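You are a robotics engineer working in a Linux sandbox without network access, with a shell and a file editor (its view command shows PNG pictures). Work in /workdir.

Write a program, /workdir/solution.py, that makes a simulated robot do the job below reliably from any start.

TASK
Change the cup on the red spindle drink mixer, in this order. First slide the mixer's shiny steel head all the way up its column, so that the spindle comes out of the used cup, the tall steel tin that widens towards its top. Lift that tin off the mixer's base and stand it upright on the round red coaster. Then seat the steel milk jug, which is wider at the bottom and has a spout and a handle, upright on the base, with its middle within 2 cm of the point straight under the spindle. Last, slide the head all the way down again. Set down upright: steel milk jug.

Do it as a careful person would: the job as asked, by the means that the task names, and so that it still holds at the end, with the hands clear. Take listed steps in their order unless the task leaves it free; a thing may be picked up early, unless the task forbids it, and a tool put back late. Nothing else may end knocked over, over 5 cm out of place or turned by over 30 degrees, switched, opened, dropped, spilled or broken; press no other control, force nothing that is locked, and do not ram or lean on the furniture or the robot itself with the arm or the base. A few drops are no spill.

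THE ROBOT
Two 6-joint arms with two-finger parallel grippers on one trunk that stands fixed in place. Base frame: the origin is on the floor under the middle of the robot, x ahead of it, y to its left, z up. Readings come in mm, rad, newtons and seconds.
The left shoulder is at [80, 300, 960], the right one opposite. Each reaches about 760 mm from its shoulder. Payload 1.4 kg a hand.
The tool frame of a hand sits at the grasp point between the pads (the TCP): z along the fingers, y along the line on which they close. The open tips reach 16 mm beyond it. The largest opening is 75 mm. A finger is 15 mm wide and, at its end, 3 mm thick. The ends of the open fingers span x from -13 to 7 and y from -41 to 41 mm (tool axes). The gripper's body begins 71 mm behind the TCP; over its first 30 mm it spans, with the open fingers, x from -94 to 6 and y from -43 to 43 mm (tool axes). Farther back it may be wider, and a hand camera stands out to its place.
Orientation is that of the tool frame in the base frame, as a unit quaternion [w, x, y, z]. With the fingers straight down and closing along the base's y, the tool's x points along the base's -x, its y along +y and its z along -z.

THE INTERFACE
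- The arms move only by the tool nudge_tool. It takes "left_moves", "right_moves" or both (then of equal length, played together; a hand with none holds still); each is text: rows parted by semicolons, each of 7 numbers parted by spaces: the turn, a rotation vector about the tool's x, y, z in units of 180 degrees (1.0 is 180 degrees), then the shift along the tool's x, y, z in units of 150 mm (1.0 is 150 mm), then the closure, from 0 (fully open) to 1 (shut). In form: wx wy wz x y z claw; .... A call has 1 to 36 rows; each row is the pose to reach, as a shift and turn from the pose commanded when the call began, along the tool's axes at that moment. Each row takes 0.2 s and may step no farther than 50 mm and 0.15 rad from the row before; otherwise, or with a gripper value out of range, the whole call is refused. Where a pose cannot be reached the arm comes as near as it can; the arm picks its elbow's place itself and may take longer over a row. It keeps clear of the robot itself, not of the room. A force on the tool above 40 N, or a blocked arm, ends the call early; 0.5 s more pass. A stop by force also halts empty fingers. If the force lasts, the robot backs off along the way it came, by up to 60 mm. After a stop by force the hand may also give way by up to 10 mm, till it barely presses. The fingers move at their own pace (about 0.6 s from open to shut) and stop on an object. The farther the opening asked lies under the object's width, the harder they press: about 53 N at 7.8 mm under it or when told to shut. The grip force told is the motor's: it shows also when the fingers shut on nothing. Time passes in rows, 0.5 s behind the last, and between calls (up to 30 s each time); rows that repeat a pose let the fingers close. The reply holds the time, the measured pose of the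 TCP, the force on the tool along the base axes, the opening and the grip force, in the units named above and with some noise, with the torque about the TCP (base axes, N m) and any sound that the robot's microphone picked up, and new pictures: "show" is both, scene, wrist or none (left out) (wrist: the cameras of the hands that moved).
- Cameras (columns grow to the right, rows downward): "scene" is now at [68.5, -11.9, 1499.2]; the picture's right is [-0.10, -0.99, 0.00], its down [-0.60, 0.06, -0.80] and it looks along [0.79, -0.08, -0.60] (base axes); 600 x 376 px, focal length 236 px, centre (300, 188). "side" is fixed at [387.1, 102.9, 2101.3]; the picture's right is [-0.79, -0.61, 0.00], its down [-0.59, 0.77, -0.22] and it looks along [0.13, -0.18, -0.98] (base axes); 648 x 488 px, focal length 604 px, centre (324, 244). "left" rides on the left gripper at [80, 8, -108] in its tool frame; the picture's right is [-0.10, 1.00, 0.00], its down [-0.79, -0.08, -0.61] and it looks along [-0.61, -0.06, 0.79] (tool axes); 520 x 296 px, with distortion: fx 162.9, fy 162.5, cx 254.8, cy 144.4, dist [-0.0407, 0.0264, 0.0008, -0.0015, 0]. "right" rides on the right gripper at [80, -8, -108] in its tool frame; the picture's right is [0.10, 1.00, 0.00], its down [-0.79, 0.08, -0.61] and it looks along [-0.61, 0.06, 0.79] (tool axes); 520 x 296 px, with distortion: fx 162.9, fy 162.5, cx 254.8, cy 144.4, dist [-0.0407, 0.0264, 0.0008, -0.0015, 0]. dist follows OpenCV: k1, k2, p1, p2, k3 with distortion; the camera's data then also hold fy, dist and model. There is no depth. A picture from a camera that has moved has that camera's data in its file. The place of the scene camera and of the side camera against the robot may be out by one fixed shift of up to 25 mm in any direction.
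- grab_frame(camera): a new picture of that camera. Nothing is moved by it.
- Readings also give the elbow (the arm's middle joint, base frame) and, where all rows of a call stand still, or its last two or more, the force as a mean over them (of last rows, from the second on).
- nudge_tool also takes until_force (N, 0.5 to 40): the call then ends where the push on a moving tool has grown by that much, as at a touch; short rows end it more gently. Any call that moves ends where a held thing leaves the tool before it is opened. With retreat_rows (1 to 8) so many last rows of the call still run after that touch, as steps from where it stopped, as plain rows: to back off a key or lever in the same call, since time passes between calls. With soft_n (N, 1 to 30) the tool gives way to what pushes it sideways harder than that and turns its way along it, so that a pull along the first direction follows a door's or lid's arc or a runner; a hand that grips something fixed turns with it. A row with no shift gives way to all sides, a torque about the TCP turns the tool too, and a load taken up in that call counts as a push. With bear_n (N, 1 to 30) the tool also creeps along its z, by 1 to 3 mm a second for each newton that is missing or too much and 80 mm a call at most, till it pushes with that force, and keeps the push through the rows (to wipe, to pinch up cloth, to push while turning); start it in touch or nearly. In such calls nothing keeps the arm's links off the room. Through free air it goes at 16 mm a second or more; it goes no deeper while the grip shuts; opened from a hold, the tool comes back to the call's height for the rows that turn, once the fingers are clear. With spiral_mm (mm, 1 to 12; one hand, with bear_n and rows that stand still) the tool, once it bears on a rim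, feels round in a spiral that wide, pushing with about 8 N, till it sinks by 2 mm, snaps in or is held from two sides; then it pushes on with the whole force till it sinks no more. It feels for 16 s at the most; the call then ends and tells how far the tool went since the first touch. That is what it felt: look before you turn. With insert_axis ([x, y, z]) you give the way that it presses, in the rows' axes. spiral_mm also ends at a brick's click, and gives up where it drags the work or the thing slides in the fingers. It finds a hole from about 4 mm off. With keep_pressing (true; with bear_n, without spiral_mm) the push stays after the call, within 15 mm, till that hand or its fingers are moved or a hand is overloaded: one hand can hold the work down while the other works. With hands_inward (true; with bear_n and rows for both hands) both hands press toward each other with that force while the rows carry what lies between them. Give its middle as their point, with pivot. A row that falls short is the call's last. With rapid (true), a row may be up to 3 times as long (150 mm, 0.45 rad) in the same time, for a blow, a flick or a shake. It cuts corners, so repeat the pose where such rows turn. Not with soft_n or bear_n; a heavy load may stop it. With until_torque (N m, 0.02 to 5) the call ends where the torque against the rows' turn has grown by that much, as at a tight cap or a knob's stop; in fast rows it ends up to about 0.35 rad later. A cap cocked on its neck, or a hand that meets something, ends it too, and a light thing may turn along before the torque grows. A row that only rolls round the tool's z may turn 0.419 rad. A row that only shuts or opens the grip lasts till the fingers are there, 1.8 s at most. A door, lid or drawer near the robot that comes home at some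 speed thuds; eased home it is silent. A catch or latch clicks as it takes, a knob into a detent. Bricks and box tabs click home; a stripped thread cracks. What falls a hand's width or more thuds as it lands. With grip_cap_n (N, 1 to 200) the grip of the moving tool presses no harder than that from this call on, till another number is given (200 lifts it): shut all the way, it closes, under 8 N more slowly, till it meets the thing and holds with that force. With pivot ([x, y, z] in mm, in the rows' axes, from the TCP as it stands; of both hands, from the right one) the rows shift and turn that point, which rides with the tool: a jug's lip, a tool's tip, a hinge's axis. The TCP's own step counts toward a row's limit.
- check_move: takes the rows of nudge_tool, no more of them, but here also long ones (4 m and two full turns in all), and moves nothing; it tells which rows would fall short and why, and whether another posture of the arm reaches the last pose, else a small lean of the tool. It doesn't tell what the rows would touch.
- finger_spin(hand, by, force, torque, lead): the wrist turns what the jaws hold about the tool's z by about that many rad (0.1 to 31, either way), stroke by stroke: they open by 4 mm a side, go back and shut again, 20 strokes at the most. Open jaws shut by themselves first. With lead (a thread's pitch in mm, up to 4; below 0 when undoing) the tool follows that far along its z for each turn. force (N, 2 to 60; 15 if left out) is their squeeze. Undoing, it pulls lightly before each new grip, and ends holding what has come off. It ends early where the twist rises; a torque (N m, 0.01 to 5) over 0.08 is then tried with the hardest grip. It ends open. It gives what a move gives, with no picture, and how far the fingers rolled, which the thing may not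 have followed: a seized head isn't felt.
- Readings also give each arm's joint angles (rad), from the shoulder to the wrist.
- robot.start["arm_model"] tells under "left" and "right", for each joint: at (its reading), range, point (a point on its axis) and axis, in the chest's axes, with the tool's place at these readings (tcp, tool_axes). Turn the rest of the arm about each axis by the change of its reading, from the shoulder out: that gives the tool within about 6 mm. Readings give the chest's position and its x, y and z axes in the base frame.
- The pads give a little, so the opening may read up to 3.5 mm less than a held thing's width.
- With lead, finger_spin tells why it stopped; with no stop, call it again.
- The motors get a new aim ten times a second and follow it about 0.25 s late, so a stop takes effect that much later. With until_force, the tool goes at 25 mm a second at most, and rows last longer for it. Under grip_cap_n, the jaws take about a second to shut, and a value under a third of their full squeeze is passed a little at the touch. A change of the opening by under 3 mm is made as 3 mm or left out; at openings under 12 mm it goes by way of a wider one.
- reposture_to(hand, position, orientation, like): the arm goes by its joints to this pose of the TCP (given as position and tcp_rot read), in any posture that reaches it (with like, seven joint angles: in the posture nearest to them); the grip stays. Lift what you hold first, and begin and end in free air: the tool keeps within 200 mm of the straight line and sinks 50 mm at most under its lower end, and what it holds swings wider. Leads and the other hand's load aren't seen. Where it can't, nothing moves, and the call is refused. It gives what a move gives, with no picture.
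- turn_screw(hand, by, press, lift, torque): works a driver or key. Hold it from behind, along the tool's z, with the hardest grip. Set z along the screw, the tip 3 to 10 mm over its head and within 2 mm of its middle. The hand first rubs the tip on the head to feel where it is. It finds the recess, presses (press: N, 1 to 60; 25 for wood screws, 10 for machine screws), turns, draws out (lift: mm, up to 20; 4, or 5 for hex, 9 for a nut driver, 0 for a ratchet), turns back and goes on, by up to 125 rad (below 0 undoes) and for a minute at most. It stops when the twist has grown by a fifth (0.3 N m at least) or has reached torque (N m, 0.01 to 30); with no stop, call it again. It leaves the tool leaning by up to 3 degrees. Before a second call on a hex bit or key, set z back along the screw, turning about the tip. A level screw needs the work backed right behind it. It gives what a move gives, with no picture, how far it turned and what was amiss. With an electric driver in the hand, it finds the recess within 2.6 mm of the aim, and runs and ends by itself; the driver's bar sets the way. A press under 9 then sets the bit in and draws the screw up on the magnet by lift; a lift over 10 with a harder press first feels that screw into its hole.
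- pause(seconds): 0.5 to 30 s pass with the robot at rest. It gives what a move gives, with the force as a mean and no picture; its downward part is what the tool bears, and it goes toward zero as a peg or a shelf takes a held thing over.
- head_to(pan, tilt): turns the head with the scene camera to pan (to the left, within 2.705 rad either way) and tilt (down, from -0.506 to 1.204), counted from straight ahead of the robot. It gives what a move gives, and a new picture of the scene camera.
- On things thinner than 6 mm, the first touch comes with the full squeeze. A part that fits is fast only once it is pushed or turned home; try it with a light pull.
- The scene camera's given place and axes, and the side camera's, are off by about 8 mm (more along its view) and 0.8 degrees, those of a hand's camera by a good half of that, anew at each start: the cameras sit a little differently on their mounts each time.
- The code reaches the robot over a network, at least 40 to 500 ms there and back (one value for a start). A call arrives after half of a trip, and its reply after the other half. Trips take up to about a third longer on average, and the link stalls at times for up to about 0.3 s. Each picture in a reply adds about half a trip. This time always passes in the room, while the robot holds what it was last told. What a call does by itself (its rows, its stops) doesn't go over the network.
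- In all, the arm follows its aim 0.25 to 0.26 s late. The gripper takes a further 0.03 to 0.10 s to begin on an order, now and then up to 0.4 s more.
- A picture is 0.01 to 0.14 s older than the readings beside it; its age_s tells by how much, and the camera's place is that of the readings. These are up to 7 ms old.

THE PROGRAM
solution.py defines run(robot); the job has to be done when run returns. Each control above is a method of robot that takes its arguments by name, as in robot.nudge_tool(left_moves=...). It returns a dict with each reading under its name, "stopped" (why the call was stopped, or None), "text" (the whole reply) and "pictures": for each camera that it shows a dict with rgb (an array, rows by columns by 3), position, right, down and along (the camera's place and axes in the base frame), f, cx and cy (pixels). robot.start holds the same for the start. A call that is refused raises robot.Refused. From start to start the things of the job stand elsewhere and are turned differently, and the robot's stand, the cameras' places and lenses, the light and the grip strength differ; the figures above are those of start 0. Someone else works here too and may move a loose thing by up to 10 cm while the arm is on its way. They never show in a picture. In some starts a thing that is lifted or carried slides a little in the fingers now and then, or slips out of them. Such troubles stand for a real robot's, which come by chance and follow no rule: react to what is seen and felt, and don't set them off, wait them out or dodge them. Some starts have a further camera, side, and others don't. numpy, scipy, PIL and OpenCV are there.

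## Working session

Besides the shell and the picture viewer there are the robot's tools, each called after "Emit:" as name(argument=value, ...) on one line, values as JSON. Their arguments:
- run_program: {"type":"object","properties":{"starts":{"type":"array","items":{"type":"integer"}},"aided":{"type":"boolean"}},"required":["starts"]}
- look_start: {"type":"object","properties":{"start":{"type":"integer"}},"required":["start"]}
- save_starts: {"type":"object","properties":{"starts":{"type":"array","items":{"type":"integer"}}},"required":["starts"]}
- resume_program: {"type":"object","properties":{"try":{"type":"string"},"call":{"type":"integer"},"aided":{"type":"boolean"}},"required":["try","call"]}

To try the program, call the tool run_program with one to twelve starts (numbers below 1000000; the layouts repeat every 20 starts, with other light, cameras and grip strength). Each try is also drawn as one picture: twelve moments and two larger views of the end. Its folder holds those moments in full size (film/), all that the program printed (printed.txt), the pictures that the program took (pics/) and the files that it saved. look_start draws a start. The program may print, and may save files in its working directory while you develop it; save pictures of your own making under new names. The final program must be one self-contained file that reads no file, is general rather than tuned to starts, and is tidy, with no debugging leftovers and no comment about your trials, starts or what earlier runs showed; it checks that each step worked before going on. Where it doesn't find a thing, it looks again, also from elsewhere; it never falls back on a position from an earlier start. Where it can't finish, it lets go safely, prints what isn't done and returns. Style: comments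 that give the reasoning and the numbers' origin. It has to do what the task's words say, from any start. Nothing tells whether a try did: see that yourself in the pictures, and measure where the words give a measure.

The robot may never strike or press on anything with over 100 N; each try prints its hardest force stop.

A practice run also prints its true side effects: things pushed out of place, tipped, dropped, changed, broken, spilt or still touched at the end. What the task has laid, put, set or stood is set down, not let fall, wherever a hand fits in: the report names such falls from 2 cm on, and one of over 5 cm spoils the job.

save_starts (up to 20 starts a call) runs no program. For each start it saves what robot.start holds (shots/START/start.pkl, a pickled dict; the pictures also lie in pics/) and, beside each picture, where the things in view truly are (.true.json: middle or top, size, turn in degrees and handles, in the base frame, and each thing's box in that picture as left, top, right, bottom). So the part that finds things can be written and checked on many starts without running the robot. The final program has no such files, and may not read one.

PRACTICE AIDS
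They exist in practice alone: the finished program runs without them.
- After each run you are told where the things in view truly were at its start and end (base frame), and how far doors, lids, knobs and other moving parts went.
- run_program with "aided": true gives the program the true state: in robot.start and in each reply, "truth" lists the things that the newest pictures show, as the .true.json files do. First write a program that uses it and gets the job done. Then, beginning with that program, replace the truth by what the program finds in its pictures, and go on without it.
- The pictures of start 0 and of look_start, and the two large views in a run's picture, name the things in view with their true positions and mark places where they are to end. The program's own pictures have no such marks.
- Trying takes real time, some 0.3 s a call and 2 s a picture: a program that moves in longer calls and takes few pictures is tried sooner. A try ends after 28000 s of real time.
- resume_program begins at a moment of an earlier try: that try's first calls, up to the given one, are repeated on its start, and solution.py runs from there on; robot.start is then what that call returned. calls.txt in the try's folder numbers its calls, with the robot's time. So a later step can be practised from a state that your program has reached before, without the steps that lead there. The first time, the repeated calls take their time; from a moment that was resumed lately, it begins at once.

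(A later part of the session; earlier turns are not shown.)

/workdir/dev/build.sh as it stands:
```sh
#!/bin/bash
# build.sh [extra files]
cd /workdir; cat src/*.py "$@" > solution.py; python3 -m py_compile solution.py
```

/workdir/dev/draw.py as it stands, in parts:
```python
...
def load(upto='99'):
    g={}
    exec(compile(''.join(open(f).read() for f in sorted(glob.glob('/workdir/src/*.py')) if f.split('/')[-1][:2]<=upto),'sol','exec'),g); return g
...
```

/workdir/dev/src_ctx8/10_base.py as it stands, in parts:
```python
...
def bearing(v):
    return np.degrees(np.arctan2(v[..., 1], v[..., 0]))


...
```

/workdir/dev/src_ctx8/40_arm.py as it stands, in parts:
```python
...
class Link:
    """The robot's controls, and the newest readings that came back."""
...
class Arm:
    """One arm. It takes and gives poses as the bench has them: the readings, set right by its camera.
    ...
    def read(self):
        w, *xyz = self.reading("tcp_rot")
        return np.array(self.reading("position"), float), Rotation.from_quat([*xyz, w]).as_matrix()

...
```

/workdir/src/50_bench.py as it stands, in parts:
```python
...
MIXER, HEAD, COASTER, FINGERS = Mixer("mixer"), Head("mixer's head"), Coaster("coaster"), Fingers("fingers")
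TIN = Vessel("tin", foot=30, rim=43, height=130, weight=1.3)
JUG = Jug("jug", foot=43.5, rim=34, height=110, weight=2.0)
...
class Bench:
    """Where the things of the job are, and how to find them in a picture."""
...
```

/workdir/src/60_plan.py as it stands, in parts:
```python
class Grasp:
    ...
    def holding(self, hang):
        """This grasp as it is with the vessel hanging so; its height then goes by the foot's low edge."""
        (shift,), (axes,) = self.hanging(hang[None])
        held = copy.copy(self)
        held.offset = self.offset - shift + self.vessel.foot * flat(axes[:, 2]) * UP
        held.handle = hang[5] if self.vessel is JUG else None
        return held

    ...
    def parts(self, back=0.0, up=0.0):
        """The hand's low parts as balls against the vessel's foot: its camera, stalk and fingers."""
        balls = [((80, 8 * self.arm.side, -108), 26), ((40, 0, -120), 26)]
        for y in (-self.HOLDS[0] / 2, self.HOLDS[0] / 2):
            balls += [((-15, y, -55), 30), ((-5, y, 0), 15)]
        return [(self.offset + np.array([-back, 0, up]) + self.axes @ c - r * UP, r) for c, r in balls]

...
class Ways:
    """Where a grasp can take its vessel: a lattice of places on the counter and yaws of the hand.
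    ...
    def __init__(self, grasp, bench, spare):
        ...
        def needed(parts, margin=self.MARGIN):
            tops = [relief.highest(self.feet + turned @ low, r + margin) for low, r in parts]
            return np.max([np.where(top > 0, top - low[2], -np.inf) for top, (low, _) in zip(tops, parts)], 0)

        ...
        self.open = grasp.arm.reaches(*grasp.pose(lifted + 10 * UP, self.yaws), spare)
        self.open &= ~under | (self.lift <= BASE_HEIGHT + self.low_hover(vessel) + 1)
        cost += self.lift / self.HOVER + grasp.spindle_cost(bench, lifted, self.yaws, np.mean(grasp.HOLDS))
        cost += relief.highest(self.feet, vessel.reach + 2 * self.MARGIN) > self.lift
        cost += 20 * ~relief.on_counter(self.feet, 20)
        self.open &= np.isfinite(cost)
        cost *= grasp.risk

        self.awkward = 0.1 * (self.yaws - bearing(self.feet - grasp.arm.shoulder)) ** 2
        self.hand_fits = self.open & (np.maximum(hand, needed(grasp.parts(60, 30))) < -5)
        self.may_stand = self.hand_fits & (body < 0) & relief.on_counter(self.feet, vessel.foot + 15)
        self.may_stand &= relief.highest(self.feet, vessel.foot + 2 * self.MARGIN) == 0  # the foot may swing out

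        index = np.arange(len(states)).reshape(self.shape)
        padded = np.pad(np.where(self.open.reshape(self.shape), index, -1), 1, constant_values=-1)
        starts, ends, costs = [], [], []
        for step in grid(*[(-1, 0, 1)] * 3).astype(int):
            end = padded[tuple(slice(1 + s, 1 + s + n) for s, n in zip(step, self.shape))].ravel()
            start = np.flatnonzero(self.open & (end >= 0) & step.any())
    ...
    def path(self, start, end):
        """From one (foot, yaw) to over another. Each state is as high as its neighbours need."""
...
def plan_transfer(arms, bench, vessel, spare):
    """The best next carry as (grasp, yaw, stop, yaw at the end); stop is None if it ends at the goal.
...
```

```bash
cd /workdir; python3 - <<'E'
p='src/60_plan.py'; s=open(p).read()
old=s[s.index("        self.awkward = 0.1 *"):s.index("        self.may_stand = self.hand_fits")]
new='''        # At an end of the way the hand has to come and go. A cramped place is a last resort.
        cramped, barred = (needed(grasp.parts() + grasp.parts(60, 30), margin) > -5 for margin in (self.MARGIN, 8))
        self.awkward = 0.1 * (self.yaws - bearing(self.feet - grasp.arm.shoulder)) ** 2 + 5000 * cramped
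        self.hand_fits = self.open & ~barred
'''
s=s.replace(old,new); open(p,'w').write(s)
E
cat > dev/t9.py <<'E'
from draw import *
g=load('60'); globals().update({k:v for k,v in g.items() if not k.startswith('__')})
S=pickle.load(open(f'shots/0/start.pkl','rb'))
class R: start=S
link=Link(R); arms=Arm(link,'left'),Arm(link,'right')
b=Bench(); M=np.array([670,-190,920.]); b.place={MIXER:M,TIN:np.array([596,265,905.]),COASTER:np.array([596,265,905.])}; b.edge=475
for J in ((619,169),(600,160),(570,160),(650,160),(680,140),(690,100),(520,170)):
    b.place[JUG]=np.r_[J,900.]
    for spare in (6,-6,-18):
        r=plan_transfer(arms,b,JUG,spare)
        if r is not None: break
    if r is None: print(J,'NONE'); continue
    gr,y1,pl,y2=r; w=Ways(gr.holding(np.r_[np.zeros(5),-y1]),b,spare-12); P=w.path((b.place[JUG],y1),(pl if pl is not None else M,y2))
    print(J,spare,gr.arm.name,gr.pitch,y1,pl,y2,'h%.0f'%(max(p[2] for p,_ in P)-900),flush=True)
E
python3 dev/t9.py & (python3 dev/t2.py 0 2 4 8 10 11 13 17 | cut -c1-250); wait
```

```text
(619, 169) NONE
(600, 160) 6 right 12 20.0 None 10.0 h40
(570, 160) 6 right 20 20.0 None 10.0 h40
(650, 160) 6 left 20 20.0 [640.   5. 900.] 0.0 h80
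(680, 140) 6 left 30 0.0 [640.  80. 900.] 0.0 h80
(690, 100) 6 left 30 -20.0 [640.  80. 900.] -10.0 h80
(520, 170) 6 right 20 20.0 None 10.0 h40
0 M[ 670. -140.] J[518.  72.] C[617. 191.] | tin r-1 p25 20>20 [520. -80.] n11 h40 7s | tin l+1 p25 -30>-10  n22 h61 7s | jug r+0 p20 20>10  n16 h40 6s
2 M[ 620. -190.] J[535.  13.] C[493. 143.] | tin r-1 p35 10>40  n28 h130 7s | jug r+0 p20 20>10  n16 h40 5s
4 M[ 670. -190.] J[515.  86.] C[549. 314.] | tin r-1 p25 10>20 [625. -25.] n13 h40 6s | tin l-1 p25 -20>0  n24 h59 5s | jug r+0 p20 20>10  n20 h40 5s
8 M[ 670. -140.] J[604.  46.] C[625. 294.] | tin r-1 p25 20>30 [520. -50.] n11 h40 6s | tin l+1 p45 -30>0  n24 h85 6s | jug r+0 p20 20>10  n14 h40 5s
10 M[ 670. -290.] J[ 585. -137.] C[578. 238.] | tin r-1 p35 0>30 [535.  -5.] n27 h130 6s | tin l+1 p45 -30>-10  n17 h25 5s | jug r+0 p20 10>0  n12 h40 5s
11 M[ 720. -240.] J[554. -65.] C[708. 167.] | tin r-1 p25 0>20 [570.  45.] n21 h130 5s | tin l+1 p25 -30>-10  n10 h25 6s | jug r+0 p20 10>0  n14 h40 5s
13 M[ 670. -290.] J[625. -43.] C[535. 203.] | tin r-1 p20 0>30  n35 h40 6s | jug r+0 p20 10>0  n18 h40 5s
17 M[ 620. -190.] J[585. -30.] C[518. 156.] | tin r-1 p25 10>40  n28 h40 5s | jug r+0 p20 20>10  n13 h40 5s
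```

```bash
cd /workdir; dev/build.sh; grep -l -i -E "left the tool|slipped|slid to" runs/0{14,15,16,17,18,19,20,21,22,23,24}_*/printed.txt | while read f; do echo "$f: $(grep -i -E 'left the tool|slipped|slid to' $f | cut -c1-110 | tr '\n' '|')"; done | cut -c1-260; ls -d runs/0{14,15,16,17,18,19,20,21,22,23,24}_* | wc -l; grep -n -B6 -A2 "left the tool" runs/024_start200/calls.txt | cut -c1-200 | head -30; head -5 runs/024_start200/calls.txt | cut -c1-200
```

```text
runs/014_start40/printed.txt: Could not seat the jug under the spindle: the right arm was stopped: stopped in row 7 (right hand): the held t|
runs/016_start66/printed.txt: Trouble: the right arm was stopped: stopped in row 2 (right hand): the held thing left the tool; the commanded|
runs/016_start68/printed.txt: Trouble: the right arm was stopped: stopped in row 10 (right hand): the held thing left the tool; the commande|Trouble: the left arm was stopped: stopped in row 6 (left hand): the held thing left the tool; the commanded p|
runs/016_start71/printed.txt: Trouble: the right arm was stopped: stopped in row 7 (right hand): the held thing left the tool; the commanded|Trouble: the tin has slipped out of the fingers.|
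runs/019_start85/printed.txt: Trouble: the right arm was stopped: stopped in row 8 (right hand): the held thing left the tool; the commanded|Trouble: the right arm was stopped: stopped in row 7 (right hand): the held thing left the tool; the commanded|
runs/019_start92/printed.txt: Trouble: the right arm was stopped: stopped in row 11 (right hand): the held thing left the tool; the commande|
runs/019_start95/printed.txt: Trouble: the right arm was stopped: stopped in row 8 (right hand): the held thing left the tool; the commanded|
runs/020_start103/printed.txt: Trouble: the jug has slid to the fingertips.|
runs/020_start97/printed.txt: Trouble: the right arm was stopped: stopped in row 7 (right hand): the held thing left the tool; the commanded|
runs/023_start85/printed.txt: Trouble: the right arm was stopped: stopped in row 5 (right hand): the held thing left the tool; the commanded|
runs/024_start200/printed.txt: Trouble: the left arm was stopped: stopped in row 8 (left hand): the held thing left the tool; the commanded p|
96
1 1.9 s nudge_tool
2 4.0 s nudge_tool
3 6.0 s nudge_tool
4 8.1 s nudge_tool
5 9.5 s head_to
```

```bash
cd /workdir; cat > dev/sl.py <<'E'
import pickle,glob,sys,numpy as np
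np.set_printoptions(precision=0,suppress=True,linewidth=200)
for f in sorted(glob.glob('/workdir/runs/0*/log.pkl')):
    if int(f.split('/')[-2][:3])<int(sys.argv[1]): continue
    try: L=pickle.load(open(f,'rb'))
    except Exception as e: continue
    shut={}
    for i,r in enumerate(L):
        for h in ('left','right'):
            gf=r.get(h+'_gripper_force')
            if gf is None: continue
            if gf>20 and h not in shut: shut[h]=(r['time_s'],np.array(r[h+'_position']),r[h+'_opening'])
            if h in shut and 'left the tool' in (r.get('stopped') or '') and h in r['stopped']:
                print(f.split('/')[-2],h,'dt %.1f'%(r['time_s']-shut[h][0]),'moved',np.array(r[h+'_position'])-shut[h][1],'open %.1f -> %.1f'%(shut[h][2],r[h+'_opening']),'gf',gf)
            elif h in shut and gf<12 and abs(r[h+'_opening']-shut[h][2])<4 and r['time_s']>shut[h][0]:
                print(f.split('/')[-2],h,'  weak dt %.1f'%(r['time_s']-shut[h][0]),'moved',np.array(r[h+'_position'])-shut[h][1],'open %.1f -> %.1f'%(shut[h][2],r[h+'_opening']),'gf',gf)
            if h in shut and gf<5 and r[h+'_opening']>shut[h][2]+3: del shut[h]
E
python3 dev/sl.py 14; ls runs/024_start200 runs/024_start200/pics | head -20; sed -n 95,125p runs/024_start200/calls.txt | tr '\n' ';'
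```

```text
014_start40 right dt 2.1 moved [ 5.  3. 32.] open 5.3 -> 0.0 gf 40.5
015_start40 right dt 5.0 moved [-35. -54.  26.] open 8.8 -> 0.0 gf 19.8
015_start40 right dt 7.9 moved [-43. -57.  29.] open 7.6 -> 0.0 gf 36.6
015_start40 right dt 3.7 moved [ 3.  2. 31.] open 6.6 -> 0.8 gf 0.1
015_start49 right dt 5.0 moved [ 6.  0. 45.] open 10.8 -> 0.0 gf 34.3
015_start49 right   weak dt 5.4 moved [ 3.  2. 27.] open 11.5 -> 9.3 gf 0.6
015_start49 right dt 8.7 moved [-25. -38.  57.] open 11.5 -> 0.0 gf 39.7
015_start57 right dt 2.1 moved [ 2.  1. 20.] open 16.8 -> 2.3 gf 21.2
015_start57 right   weak dt 3.9 moved [-2. -6. 11.] open 10.0 -> 8.6 gf 0.5
015_start57 right dt 6.8 moved [ 2.  3. 27.] open 8.9 -> 0.0 gf 39.5
016_start66 right dt 5.3 moved [ 3.  1. 41.] open 7.5 -> 0.0 gf 43.1
016_start68 right dt 11.2 moved [-142.   78.   21.] open 6.0 -> 0.0 gf 45.3
016_start68 left dt 2.5 moved [ 4.  4. 33.] open 6.4 -> 0.0 gf 46.0
016_start71 right dt 15.2 moved [-89.  98. 128.] open 3.5 -> 0.0 gf 40.1
017_start40 right dt 0.0 moved [0. 0. 0.] open 0.0 -> 0.0 gf 40.3
017_start57 right dt 3.3 moved [ 4.  3. 31.] open 8.3 -> 0.0 gf 39.4
017_start60 right dt 0.0 moved [0. 0. 0.] open 0.0 -> 0.0 gf 23.9
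017_start68 right dt 4.8 moved [-2. -1. 21.] open 2.0 -> 0.0 gf 45.3
017_start68 right dt 9.7 moved [-7. 31. 48.] open 6.0 -> 0.0 gf 45.8
017_start69 right dt 8.0 moved [ 3. -7. 38.] open 9.7 -> 0.0 gf 11.5
017_start71 right dt 2.2 moved [-15.  -3.   5.] open 73.9 -> 58.2 gf 52.5
017_start71 right   weak dt 3.7 moved [-26.  -4.  27.] open 73.9 -> 74.9 gf 0.0
017_start71 right   weak dt 5.2 moved [ -8. -10. -21.] open 73.9 -> 74.9 gf 0.0
017_start71 right   weak dt 6.3 moved [ -7. -10. -18.] open 73.9 -> 74.9 gf 0.0
017_start71 right   weak dt 12.7 moved [-34. -17.   2.] open 73.9 -> 74.9 gf 0.0
017_start71 right   weak dt 14.4 moved [-15. -26. -31.] open 73.9 -> 74.9 gf 0.1
017_start71 right   weak dt 16.1 moved [-19. -23. -28.] open 73.9 -> 74.9 gf 0.0
017_start71 right   weak dt 22.2 moved [-42. -24.   2.] open 73.9 -> 74.9 gf 0.1
017_start71 right   weak dt 23.9 moved [-30. -21. -23.] open 73.9 -> 74.9 gf 0.5
017_start71 right   weak dt 25.9 moved [-36. -23. -31.] open 73.9 -> 74.9 gf 0.0
017_start71 right   weak dt 31.9 moved [-62. -32.  -2.] open 73.9 -> 74.9 gf 0.0
017_start71 right   weak dt 33.7 moved [-38.  -6. -30.] open 73.9 -> 74.9 gf 0.0
017_start71 right   weak dt 35.5 moved [-41. -10. -25.] open 73.9 -> 74.9 gf 0.1
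017_start71 right dt 39.3 moved [-63.  -1. -19.] open 73.9 -> 55.7 gf 52.4
017_start71 right   weak dt 40.5 moved [-71.  -3.  -3.] open 73.9 -> 74.6 gf 0.2
017_start71 right   weak dt 42.3 moved [-40. -18. -25.] open 73.9 -> 74.2 gf 0.0
017_start71 right   weak dt 44.2 moved [-46. -15. -30.] open 73.9 -> 74.6 gf 0.1
017_start71 right   weak dt 50.0 moved [-89. -15.  10.] open 73.9 -> 74.6 gf 0.0
017_start71 right   weak dt 51.8 moved [-68. -13. -38.] open 73.9 -> 74.9 gf 1.9
017_start71 right   weak dt 53.5 moved [-72. -15. -34.] open 73.9 -> 74.6 gf 0.1
017_start71 right   weak dt 59.4 moved [-113.  -23.   10.] open 73.9 -> 74.9 gf 0.1
017_start71 right   weak dt 61.1 moved [-89. -14. -34.] open 73.9 -> 74.9 gf 0.1
017_start71 right   weak dt 62.8 moved [-93. -17. -30.] open 73.9 -> 74.9 gf 0.1
017_start71 right   weak dt 69.2 moved [-135.   -1.    6.] open 73.9 -> 74.6 gf 0.1
017_start71 right   weak dt 71.0 moved [-101.    9.  -37.] open 73.9 -> 74.9 gf 2.0
017_start71 right   weak dt 72.7 moved [-106.    6.  -34.] open 73.9 -> 74.6 gf 0.6
017_start71 right   weak dt 78.5 moved [-141.   12.   17.] open 73.9 -> 74.9 gf 0.1
019_start85 right dt 10.3 moved [  7. -82.  44.] open 9.6 -> 0.0 gf 36.8
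019_start85 right dt 10.2 moved [-11.  -2.  35.] open 7.2 -> 0.0 gf 39.8
019_start92 right dt 7.4 moved [-84.  20.  22.] open 7.2 -> 0.0 gf 44.9
019_start95 right dt 11.1 moved [  1. -86.  37.] open 8.8 -> 0.0 gf 39.2
020_start97 right dt 8.8 moved [  7. -63.  58.] open 7.7 -> 0.0 gf 39.2
021_start101 right   weak dt 22.3 moved [ 6. -6.  2.] open 71.8 -> 75.1 gf 0.0
021_start101 right   weak dt 16.8 moved [ -8. -10.   0.] open 71.8 -> 75.1 gf 0.1
021_start101 right   weak dt 15.0 moved [11. 14.  1.] open 71.4 -> 75.1 gf 0.1
021_start87 right dt 2.9 moved [ 2.  2. 25.] open 70.2 -> 0.0 gf 40.8
021_start87 right dt 2.7 moved [ 3.  3. 48.] open 70.9 -> 0.0 gf 45.4
021_start87 right   weak dt 5.5 moved [ 3.  2. 43.] open 70.9 -> 74.5 gf 0.1
021_start96 right   weak dt 17.4 moved [  8. -12.   2.] open 72.1 -> 75.1 gf 0.2
021_start96 right   weak dt 19.9 moved [-50. -45.  30.] open 72.1 -> 75.1 gf 0.0
021_start96 right   weak dt 22.1 moved [-132.  -87.  116.] open 72.1 -> 75.1 gf 0.1
021_start96 right   weak dt 22.1 moved [-132.  -87.  116.] open 72.1 -> 75.1 gf 0.1
021_start96 right   weak dt 24.1 moved [-149.  -66.  114.] open 72.1 -> 75.1 gf 0.0
021_start96 right   weak dt 24.1 moved [-149.  -66.  114.] open 72.1 -> 75.1 gf 0.0
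021_start96 right   weak dt 27.0 moved [-40. -28.  45.] open 72.1 -> 75.1 gf 0.0
021_start96 right   weak dt 28.0 moved [-37. -33.  37.] open 72.1 -> 75.1 gf 0.1
021_start96 right   weak dt 28.0 moved [-37. -33.  37.] open 72.1 -> 75.1 gf 0.1
021_start96 right   weak dt 30.3 moved [-19. -25.   9.] open 72.1 -> 75.1 gf 0.1
021_start96 right   weak dt 31.2 moved [-17. -22.  16.] open 72.1 -> 75.1 gf 0.0
021_start96 right   weak dt 33.2 moved [20. -9.  3.] open 72.1 -> 75.1 gf 0.0
021_start96 right   weak dt 34.2 moved [ 18. -10.  -3.] open 72.1 -> 75.1 gf 0.0
021_start96 right   weak dt 50.4 moved [20.  4. -1.] open 72.1 -> 75.1 gf 0.2
021_start96 right   weak dt 53.0 moved [-40. -26.  26.] open 72.1 -> 75.1 gf 0.1
021_start96 right   weak dt 54.7 moved [-133.  -71.  117.] open 72.1 -> 75.1 gf 0.0
021_start96 right   weak dt 54.7 moved [-133.  -71.  117.] open 72.1 -> 75.1 gf 0.0
021_start96 right   weak dt 56.9 moved [-170.  -33.  115.] open 72.1 -> 75.1 gf 0.0
021_start96 right   weak dt 56.9 moved [-170.  -33.  115.] open 72.1 -> 75.1 gf 0.0
021_start96 right   weak dt 60.1 moved [-42. -12.  57.] open 72.1 -> 75.1 gf 0.1
021_start96 right   weak dt 61.0 moved [-38. -16.  45.] open 72.1 -> 75.1 gf 0.0
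021_start96 right   weak dt 61.0 moved [-38. -16.  45.] open 72.1 -> 75.1 gf 0.0
021_start96 right   weak dt 66.2 moved [-26. -10.  18.] open 72.1 -> 75.1 gf 0.0
021_start96 right   weak dt 67.2 moved [-23.  -7.  25.] open 72.1 -> 75.1 gf 0.1
021_start96 right   weak dt 69.2 moved [16.  0. 14.] open 72.1 -> 75.1 gf 0.0
021_start96 right   weak dt 70.2 moved [16. -0. 13.] open 72.1 -> 75.1 gf 0.1
021_start96 right   weak dt 71.1 moved [16. -1. 11.] open 72.1 -> 75.1 gf 0.1
021_start96 right   weak dt 88.6 moved [16.  2.  9.] open 72.1 -> 75.1 gf 0.1
021_start96 right   weak dt 91.2 moved [-53.   4.  35.] open 72.1 -> 75.1 gf 0.2
021_start96 right   weak dt 93.4 moved [-253.   12.  114.] open 72.1 -> 75.1 gf 0.1
021_start96 right   weak dt 93.4 moved [-253.   12.  114.] open 72.1 -> 75.1 gf 0.1
021_start96 right   weak dt 95.8 moved [-171.  -28.  120.] open 72.1 -> 75.1 gf 0.0
021_start96 right   weak dt 95.8 moved [-171.  -28.  120.] open 72.1 -> 75.1 gf 0.0
021_start96 right   weak dt 99.0 moved [-39. -11.  51.] open 72.1 -> 75.1 gf 0.1
021_start96 right   weak dt 99.9 moved [-39. -14.  44.] open 72.1 -> 75.1 gf 0.0
021_start96 right   weak dt 99.9 moved [-39. -14.  44.] open 72.1 -> 75.1 gf 0.0
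021_start96 right   weak dt 102.3 moved [-29.  -7.   5.] open 72.1 -> 75.1 gf 0.0
021_start96 right   weak dt 103.3 moved [-24.  -3.  18.] open 72.1 -> 75.1 gf 0.1
021_start96 right   weak dt 104.3 moved [-24.  -3.  17.] open 72.1 -> 75.1 gf 0.0
021_start96 right   weak dt 105.3 moved [-24.  -3.  15.] open 72.1 -> 75.1 gf 0.0
021_start96 right   weak dt 106.2 moved [-25.  -4.  12.] open 72.1 -> 75.1 gf 0.0
021_start96 right   weak dt 108.2 moved [13.  1.  4.] open 72.1 -> 75.1 gf 0.1
021_start96 right   weak dt 109.2 moved [16.  3.  6.] open 72.1 -> 75.1 gf 0.1
021_start96 right   weak dt 126.7 moved [11.  1.  7.] open 72.1 -> 75.1 gf 0.0
021_start96 right   weak dt 129.3 moved [-56.  -4.  33.] open 72.1 -> 75.1 gf 0.0
021_start96 right   weak dt 131.4 moved [-200.   -5.  115.] open 72.1 -> 75.1 gf 0.1
021_start96 right   weak dt 131.4 moved [-200.   -5.  115.] open 72.1 -> 75.1 gf 0.1
021_start96 right   weak dt 133.4 moved [-244.    6.  112.] open 72.1 -> 75.1 gf 0.1
021_start96 right   weak dt 133.4 moved [-244.    6.  112.] open 72.1 -> 75.1 gf 0.1
021_start96 right   weak dt 137.1 moved [-48.  -2.  54.] open 72.1 -> 75.1 gf 0.1
021_start96 right   weak dt 138.1 moved [-44.  -2.  48.] open 72.1 -> 75.1 gf 0.1
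021_start96 right   weak dt 138.1 moved [-44.  -2.  48.] open 72.1 -> 75.1 gf 0.1
021_start96 right   weak dt 140.4 moved [-23.   1.  30.] open 72.1 -> 75.1 gf 0.2
021_start96 right   weak dt 141.4 moved [-24.   0.  31.] open 72.1 -> 75.1 gf 0.0
021_start96 right   weak dt 143.4 moved [13. -0. 12.] open 72.1 -> 75.1 gf 0.1
021_start96 right   weak dt 161.7 moved [19.  6. 16.] open 72.1 -> 75.1 gf 0.1
021_start96 right   weak dt 164.3 moved [-50.   7.  43.] open 72.1 -> 75.1 gf 0.1
021_start96 right   weak dt 166.7 moved [-274.   19.  111.] open 72.1 -> 75.1 gf 0.0
021_start96 right   weak dt 166.7 moved [-274.   19.  111.] open 72.1 -> 75.1 gf 0.0
021_start96 right   weak dt 168.3 moved [-274.   19.  111.] open 72.1 -> 75.1 gf 0.1
021_start96 right   weak dt 171.6 moved [-305. -386.  114.] open 72.1 -> 75.1 gf 0.1
023_start100 right   weak dt 33.9 moved [ 142. -218.   20.] open 71.8 -> 75.1 gf 0.1
023_start110 right   weak dt 28.7 moved [  74. -154.   18.] open 71.6 -> 74.9 gf 0.1
023_start111 right   weak dt 35.6 moved [ 164. -170.   23.] open 71.3 -> 74.9 gf 0.1
023_start113 right   weak dt 33.1 moved [  40. -242.   19.] open 71.0 -> 74.9 gf 0.0
023_start85 right dt 14.1 moved [  41. -127.   54.] open 71.6 -> 0.0 gf 36.3
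023_start85 right   weak dt 17.2 moved [  41. -128.   54.] open 71.6 -> 74.4 gf 0.0
023_start85 right   weak dt 20.0 moved [ -16. -147.   88.] open 71.6 -> 74.4 gf 0.0
023_start85 right   weak dt 21.6 moved [ -88. -145.  111.] open 71.6 -> 74.4 gf 0.0
023_start85 right   weak dt 25.1 moved [-280. -505.  103.] open 71.6 -> 74.4 gf 0.0
023_start85 right   weak dt 26.4 moved [-280. -505.  103.] open 71.6 -> 74.4 gf 0.0
023_start85 right   weak dt 35.1 moved [-144. -172.  107.] open 71.6 -> 74.4 gf 0.0
023_start85 right   weak dt 35.1 moved [-144. -172.  107.] open 71.6 -> 74.4 gf 0.0
023_start85 right   weak dt 41.5 moved [ -76. -320.  102.] open 71.6 -> 74.4 gf 0.0
023_start85 right   weak dt 41.5 moved [ -76. -320.  102.] open 71.6 -> 74.4 gf 0.0
023_start85 right   weak dt 45.1 moved [-150. -137.  100.] open 71.6 -> 74.4 gf 0.0
023_start85 right   weak dt 45.1 moved [-150. -137.  100.] open 71.6 -> 74.4 gf 0.0
023_start85 right   weak dt 48.7 moved [ -16. -114.   55.] open 71.6 -> 74.4 gf 0.1
023_start85 right   weak dt 48.7 moved [ -16. -114.   55.] open 71.6 -> 74.4 gf 0.1
023_start85 right   weak dt 52.2 moved [ -20. -119.    0.] open 71.6 -> 74.4 gf 0.0
023_start85 right   weak dt 53.3 moved [ -22. -119.   11.] open 71.6 -> 74.4 gf 0.0
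023_start85 right   weak dt 53.3 moved [ -22. -119.   11.] open 71.6 -> 74.4 gf 0.0
023_start85 right   weak dt 55.3 moved [ -24. -116.   11.] open 71.6 -> 74.4 gf 0.0
023_start85 right   weak dt 57.5 moved [  14. -110.   12.] open 71.6 -> 74.4 gf 0.2
023_start85 right   weak dt 58.8 moved [  17. -110.    1.] open 71.6 -> 74.4 gf 0.0
023_start85 right   weak dt 60.0 moved [  18. -109.   -2.] open 71.6 -> 74.4 gf 0.2
023_start85 right   weak dt 101.0 moved [  78. -294.   20.] open 71.6 -> 75.2 gf 0.0
023_start87 right   weak dt 35.5 moved [  61. -277.   28.] open 71.3 -> 74.9 gf 0.0
023_start96 right   weak dt 33.7 moved [ 104. -257.   19.] open 72.4 -> 75.1 gf 0.0
023_start96 right   weak dt 36.3 moved [  46. -265.   54.] open 72.4 -> 75.1 gf 0.2
023_start96 right   weak dt 38.1 moved [ -47. -277.  107.] open 72.4 -> 75.1 gf 0.0
023_start96 right   weak dt 38.1 moved [ -47. -277.  107.] open 72.4 -> 75.1 gf 0.0
023_start96 right   weak dt 39.8 moved [ -48. -276.  102.] open 72.4 -> 75.1 gf 0.0
023_start96 right   weak dt 42.6 moved [-303. -409.  107.] open 72.4 -> 75.1 gf 0.1
023_start96 right   weak dt 43.6 moved [-303. -409.  107.] open 72.4 -> 75.1 gf 0.1
023_start96 right   weak dt 48.2 moved [ -50. -256.  110.] open 72.4 -> 75.1 gf 0.2
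023_start96 right   weak dt 48.2 moved [ -50. -256.  110.] open 72.4 -> 75.1 gf 0.2
023_start96 right   weak dt 94.6 moved [-295. -402.  107.] open 72.4 -> 74.8 gf 0.0
023_start96 right   weak dt 95.6 moved [-295. -402.  107.] open 72.4 -> 74.8 gf 0.1
023_start97 right   weak dt 29.9 moved [  30. -161.   20.] open 71.3 -> 75.0 gf 0.1
runs/024_start200:
calls.txt
film
film.png
pics
printed.txt
solution.py

runs/024_start200/pics:
000_left.json
000_left.png
000_right.json
000_right.png
000_scene.json
000_scene.png
000_side.json
000_side.png
006_scene.json
006_scene.png
009_right.json
95 252.0 s nudge_tool;96 253.4 s head_to;97 263.3 s nudge_tool;98 263.6 s grab_frame;99 271.8 s nudge_tool;100 272.1 s grab_frame;101 274.6 s nudge_tool;102 274.9 s grab_frame;103 277.6 s nudge_tool;104 278.9 s nudge_tool;105 279.2 s grab_frame;106 281.6 s nudge_tool;107 282.9 s nudge_tool;108 284.9 s nudge_tool;109 286.8 s nudge_tool;110 289.0 s nudge_tool;111 290.3 s nudge_tool;112 290.6 s grab_frame;113 295.0 s nudge_tool;114 296.2 s nudge_tool;115 297.6 s head_to;116 298.9 s grab_frame;117 301.1 s head_to;118 302.6 s nudge_tool;119 303.9 s nudge_tool;120 305.1 s nudge_tool;121 306.4 s nudge_tool;122 307.6 s nudge_tool;123 308.9 s nudge_tool;124 310.1 s nudge_tool;125 311.4 s nudge_tool;
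```

View /workdir/runs/024_start200/film.png

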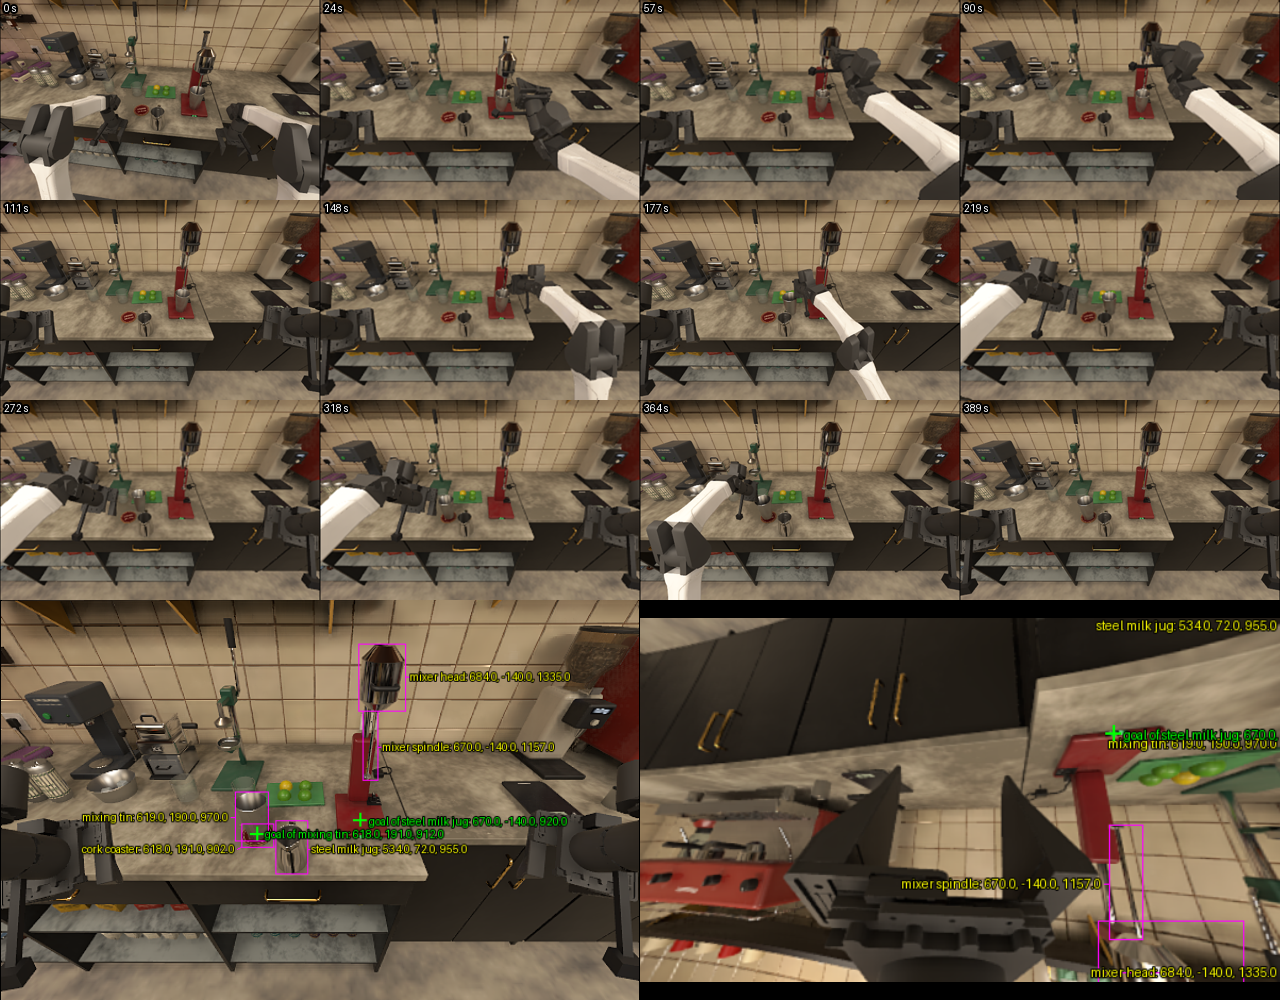

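```bash
cd /workdir; sed -n 28,163p runs/024_start200/calls.txt | awk '{printf "%s:%s%s ", $1,$2,substr($4,1,1)}'; echo; ls runs/024_start200/pics/*.png | xargs -n1 basename | tr '\n' ' '
```

```text
28:110.5h 29:115.1n 30:115.4g 31:117.4n 32:119.8n 33:129.7n 34:130.0g 35:139.4n 36:139.8g 37:142.7n 38:143.9n 39:144.3g 40:146.4n 41:147.7n 42:149.7n 43:150.9n 44:152.2n 45:154.0n 46:155.9n 47:157.1n 48:157.5g 49:162.6n 50:163.9h 51:169.1n 52:170.4h 53:172.4n 54:173.7h 55:174.8g 56:176.8h 57:178.3n 58:179.5n 59:180.8n 60:182.0n 61:183.2n 62:184.5n 63:185.7n 64:186.9n 65:188.2n 66:189.4n 67:191.3n 68:194.1n 69:196.2n 70:196.5g 71:198.2n 72:201.8n 73:203.2h 74:212.0n 75:212.3g 76:218.7n 77:219.1g 78:221.5n 79:221.8g 80:224.4n 81:224.8g 82:227.2n 83:228.4n 84:230.5n 85:231.7n 86:233.6n 87:235.7n 88:236.9n 89:237.3g 90:241.1n 91:242.3n 92:244.1n 93:246.9n 94:249.0n 95:252.0n 96:253.4h 97:263.3n 98:263.6g 99:271.8n 100:272.1g 101:274.6n 102:274.9g 103:277.6n 104:278.9n 105:279.2g 106:281.6n 107:282.9n 108:284.9n 109:286.8n 110:289.0n 111:290.3n 112:290.6g 113:295.0n 114:296.2n 115:297.6h 116:298.9g 117:301.1h 118:302.6n 119:303.9n 120:305.1n 121:306.4n 122:307.6n 123:308.9n 124:310.1n 125:311.4n 126:313.6n 127:316.4n 128:318.5n 129:318.8g 130:320.7n 131:323.1n 132:324.5h 133:335.5n 134:335.8g 135:344.2n 136:344.6g 137:347.4n 138:347.8g 139:350.0n 140:352.3n 141:353.6n 142:355.4n 143:357.4n 144:357.8g 145:361.1n 146:362.6n 147:363.9h 148:365.2g 149:367.5h 150:369.0n 151:370.2n 152:371.5n 153:372.7n 154:374.0n 155:375.2n 156:376.4n 157:378.3n 158:381.4n 159:383.2n 160:383.5g 161:385.3n 162:387.8n 163:389.1h 
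000_left.png 000_right.png 000_scene.png 000_side.png 006_scene.png 009_right.png 012_right.png 042_scene.png 044_left.png 050_right.png 053_right.png 056_right.png 067_right.png 069_scene.png 071_scene.png 073_scene.png 074_right.png 075_scene.png 090_right.png 094_scene.png 096_left.png 099_left.png 101_left.png 103_left.png 112_left.png 120_scene.png 122_left.png 125_left.png 127_left.png 130_left.png 138_left.png 141_scene.png 142_left.png 143_scene.png 156_left.png 159_scene.png 161_left.png 164_left.png 166_left.png 172_left.png 176_scene.png 177_left.png 178_scene.png 189_left.png 193_scene.png 
```

```bash
cd /workdir; dev/build.sh; grep -c "truth" solution.py
```

```text
0
```

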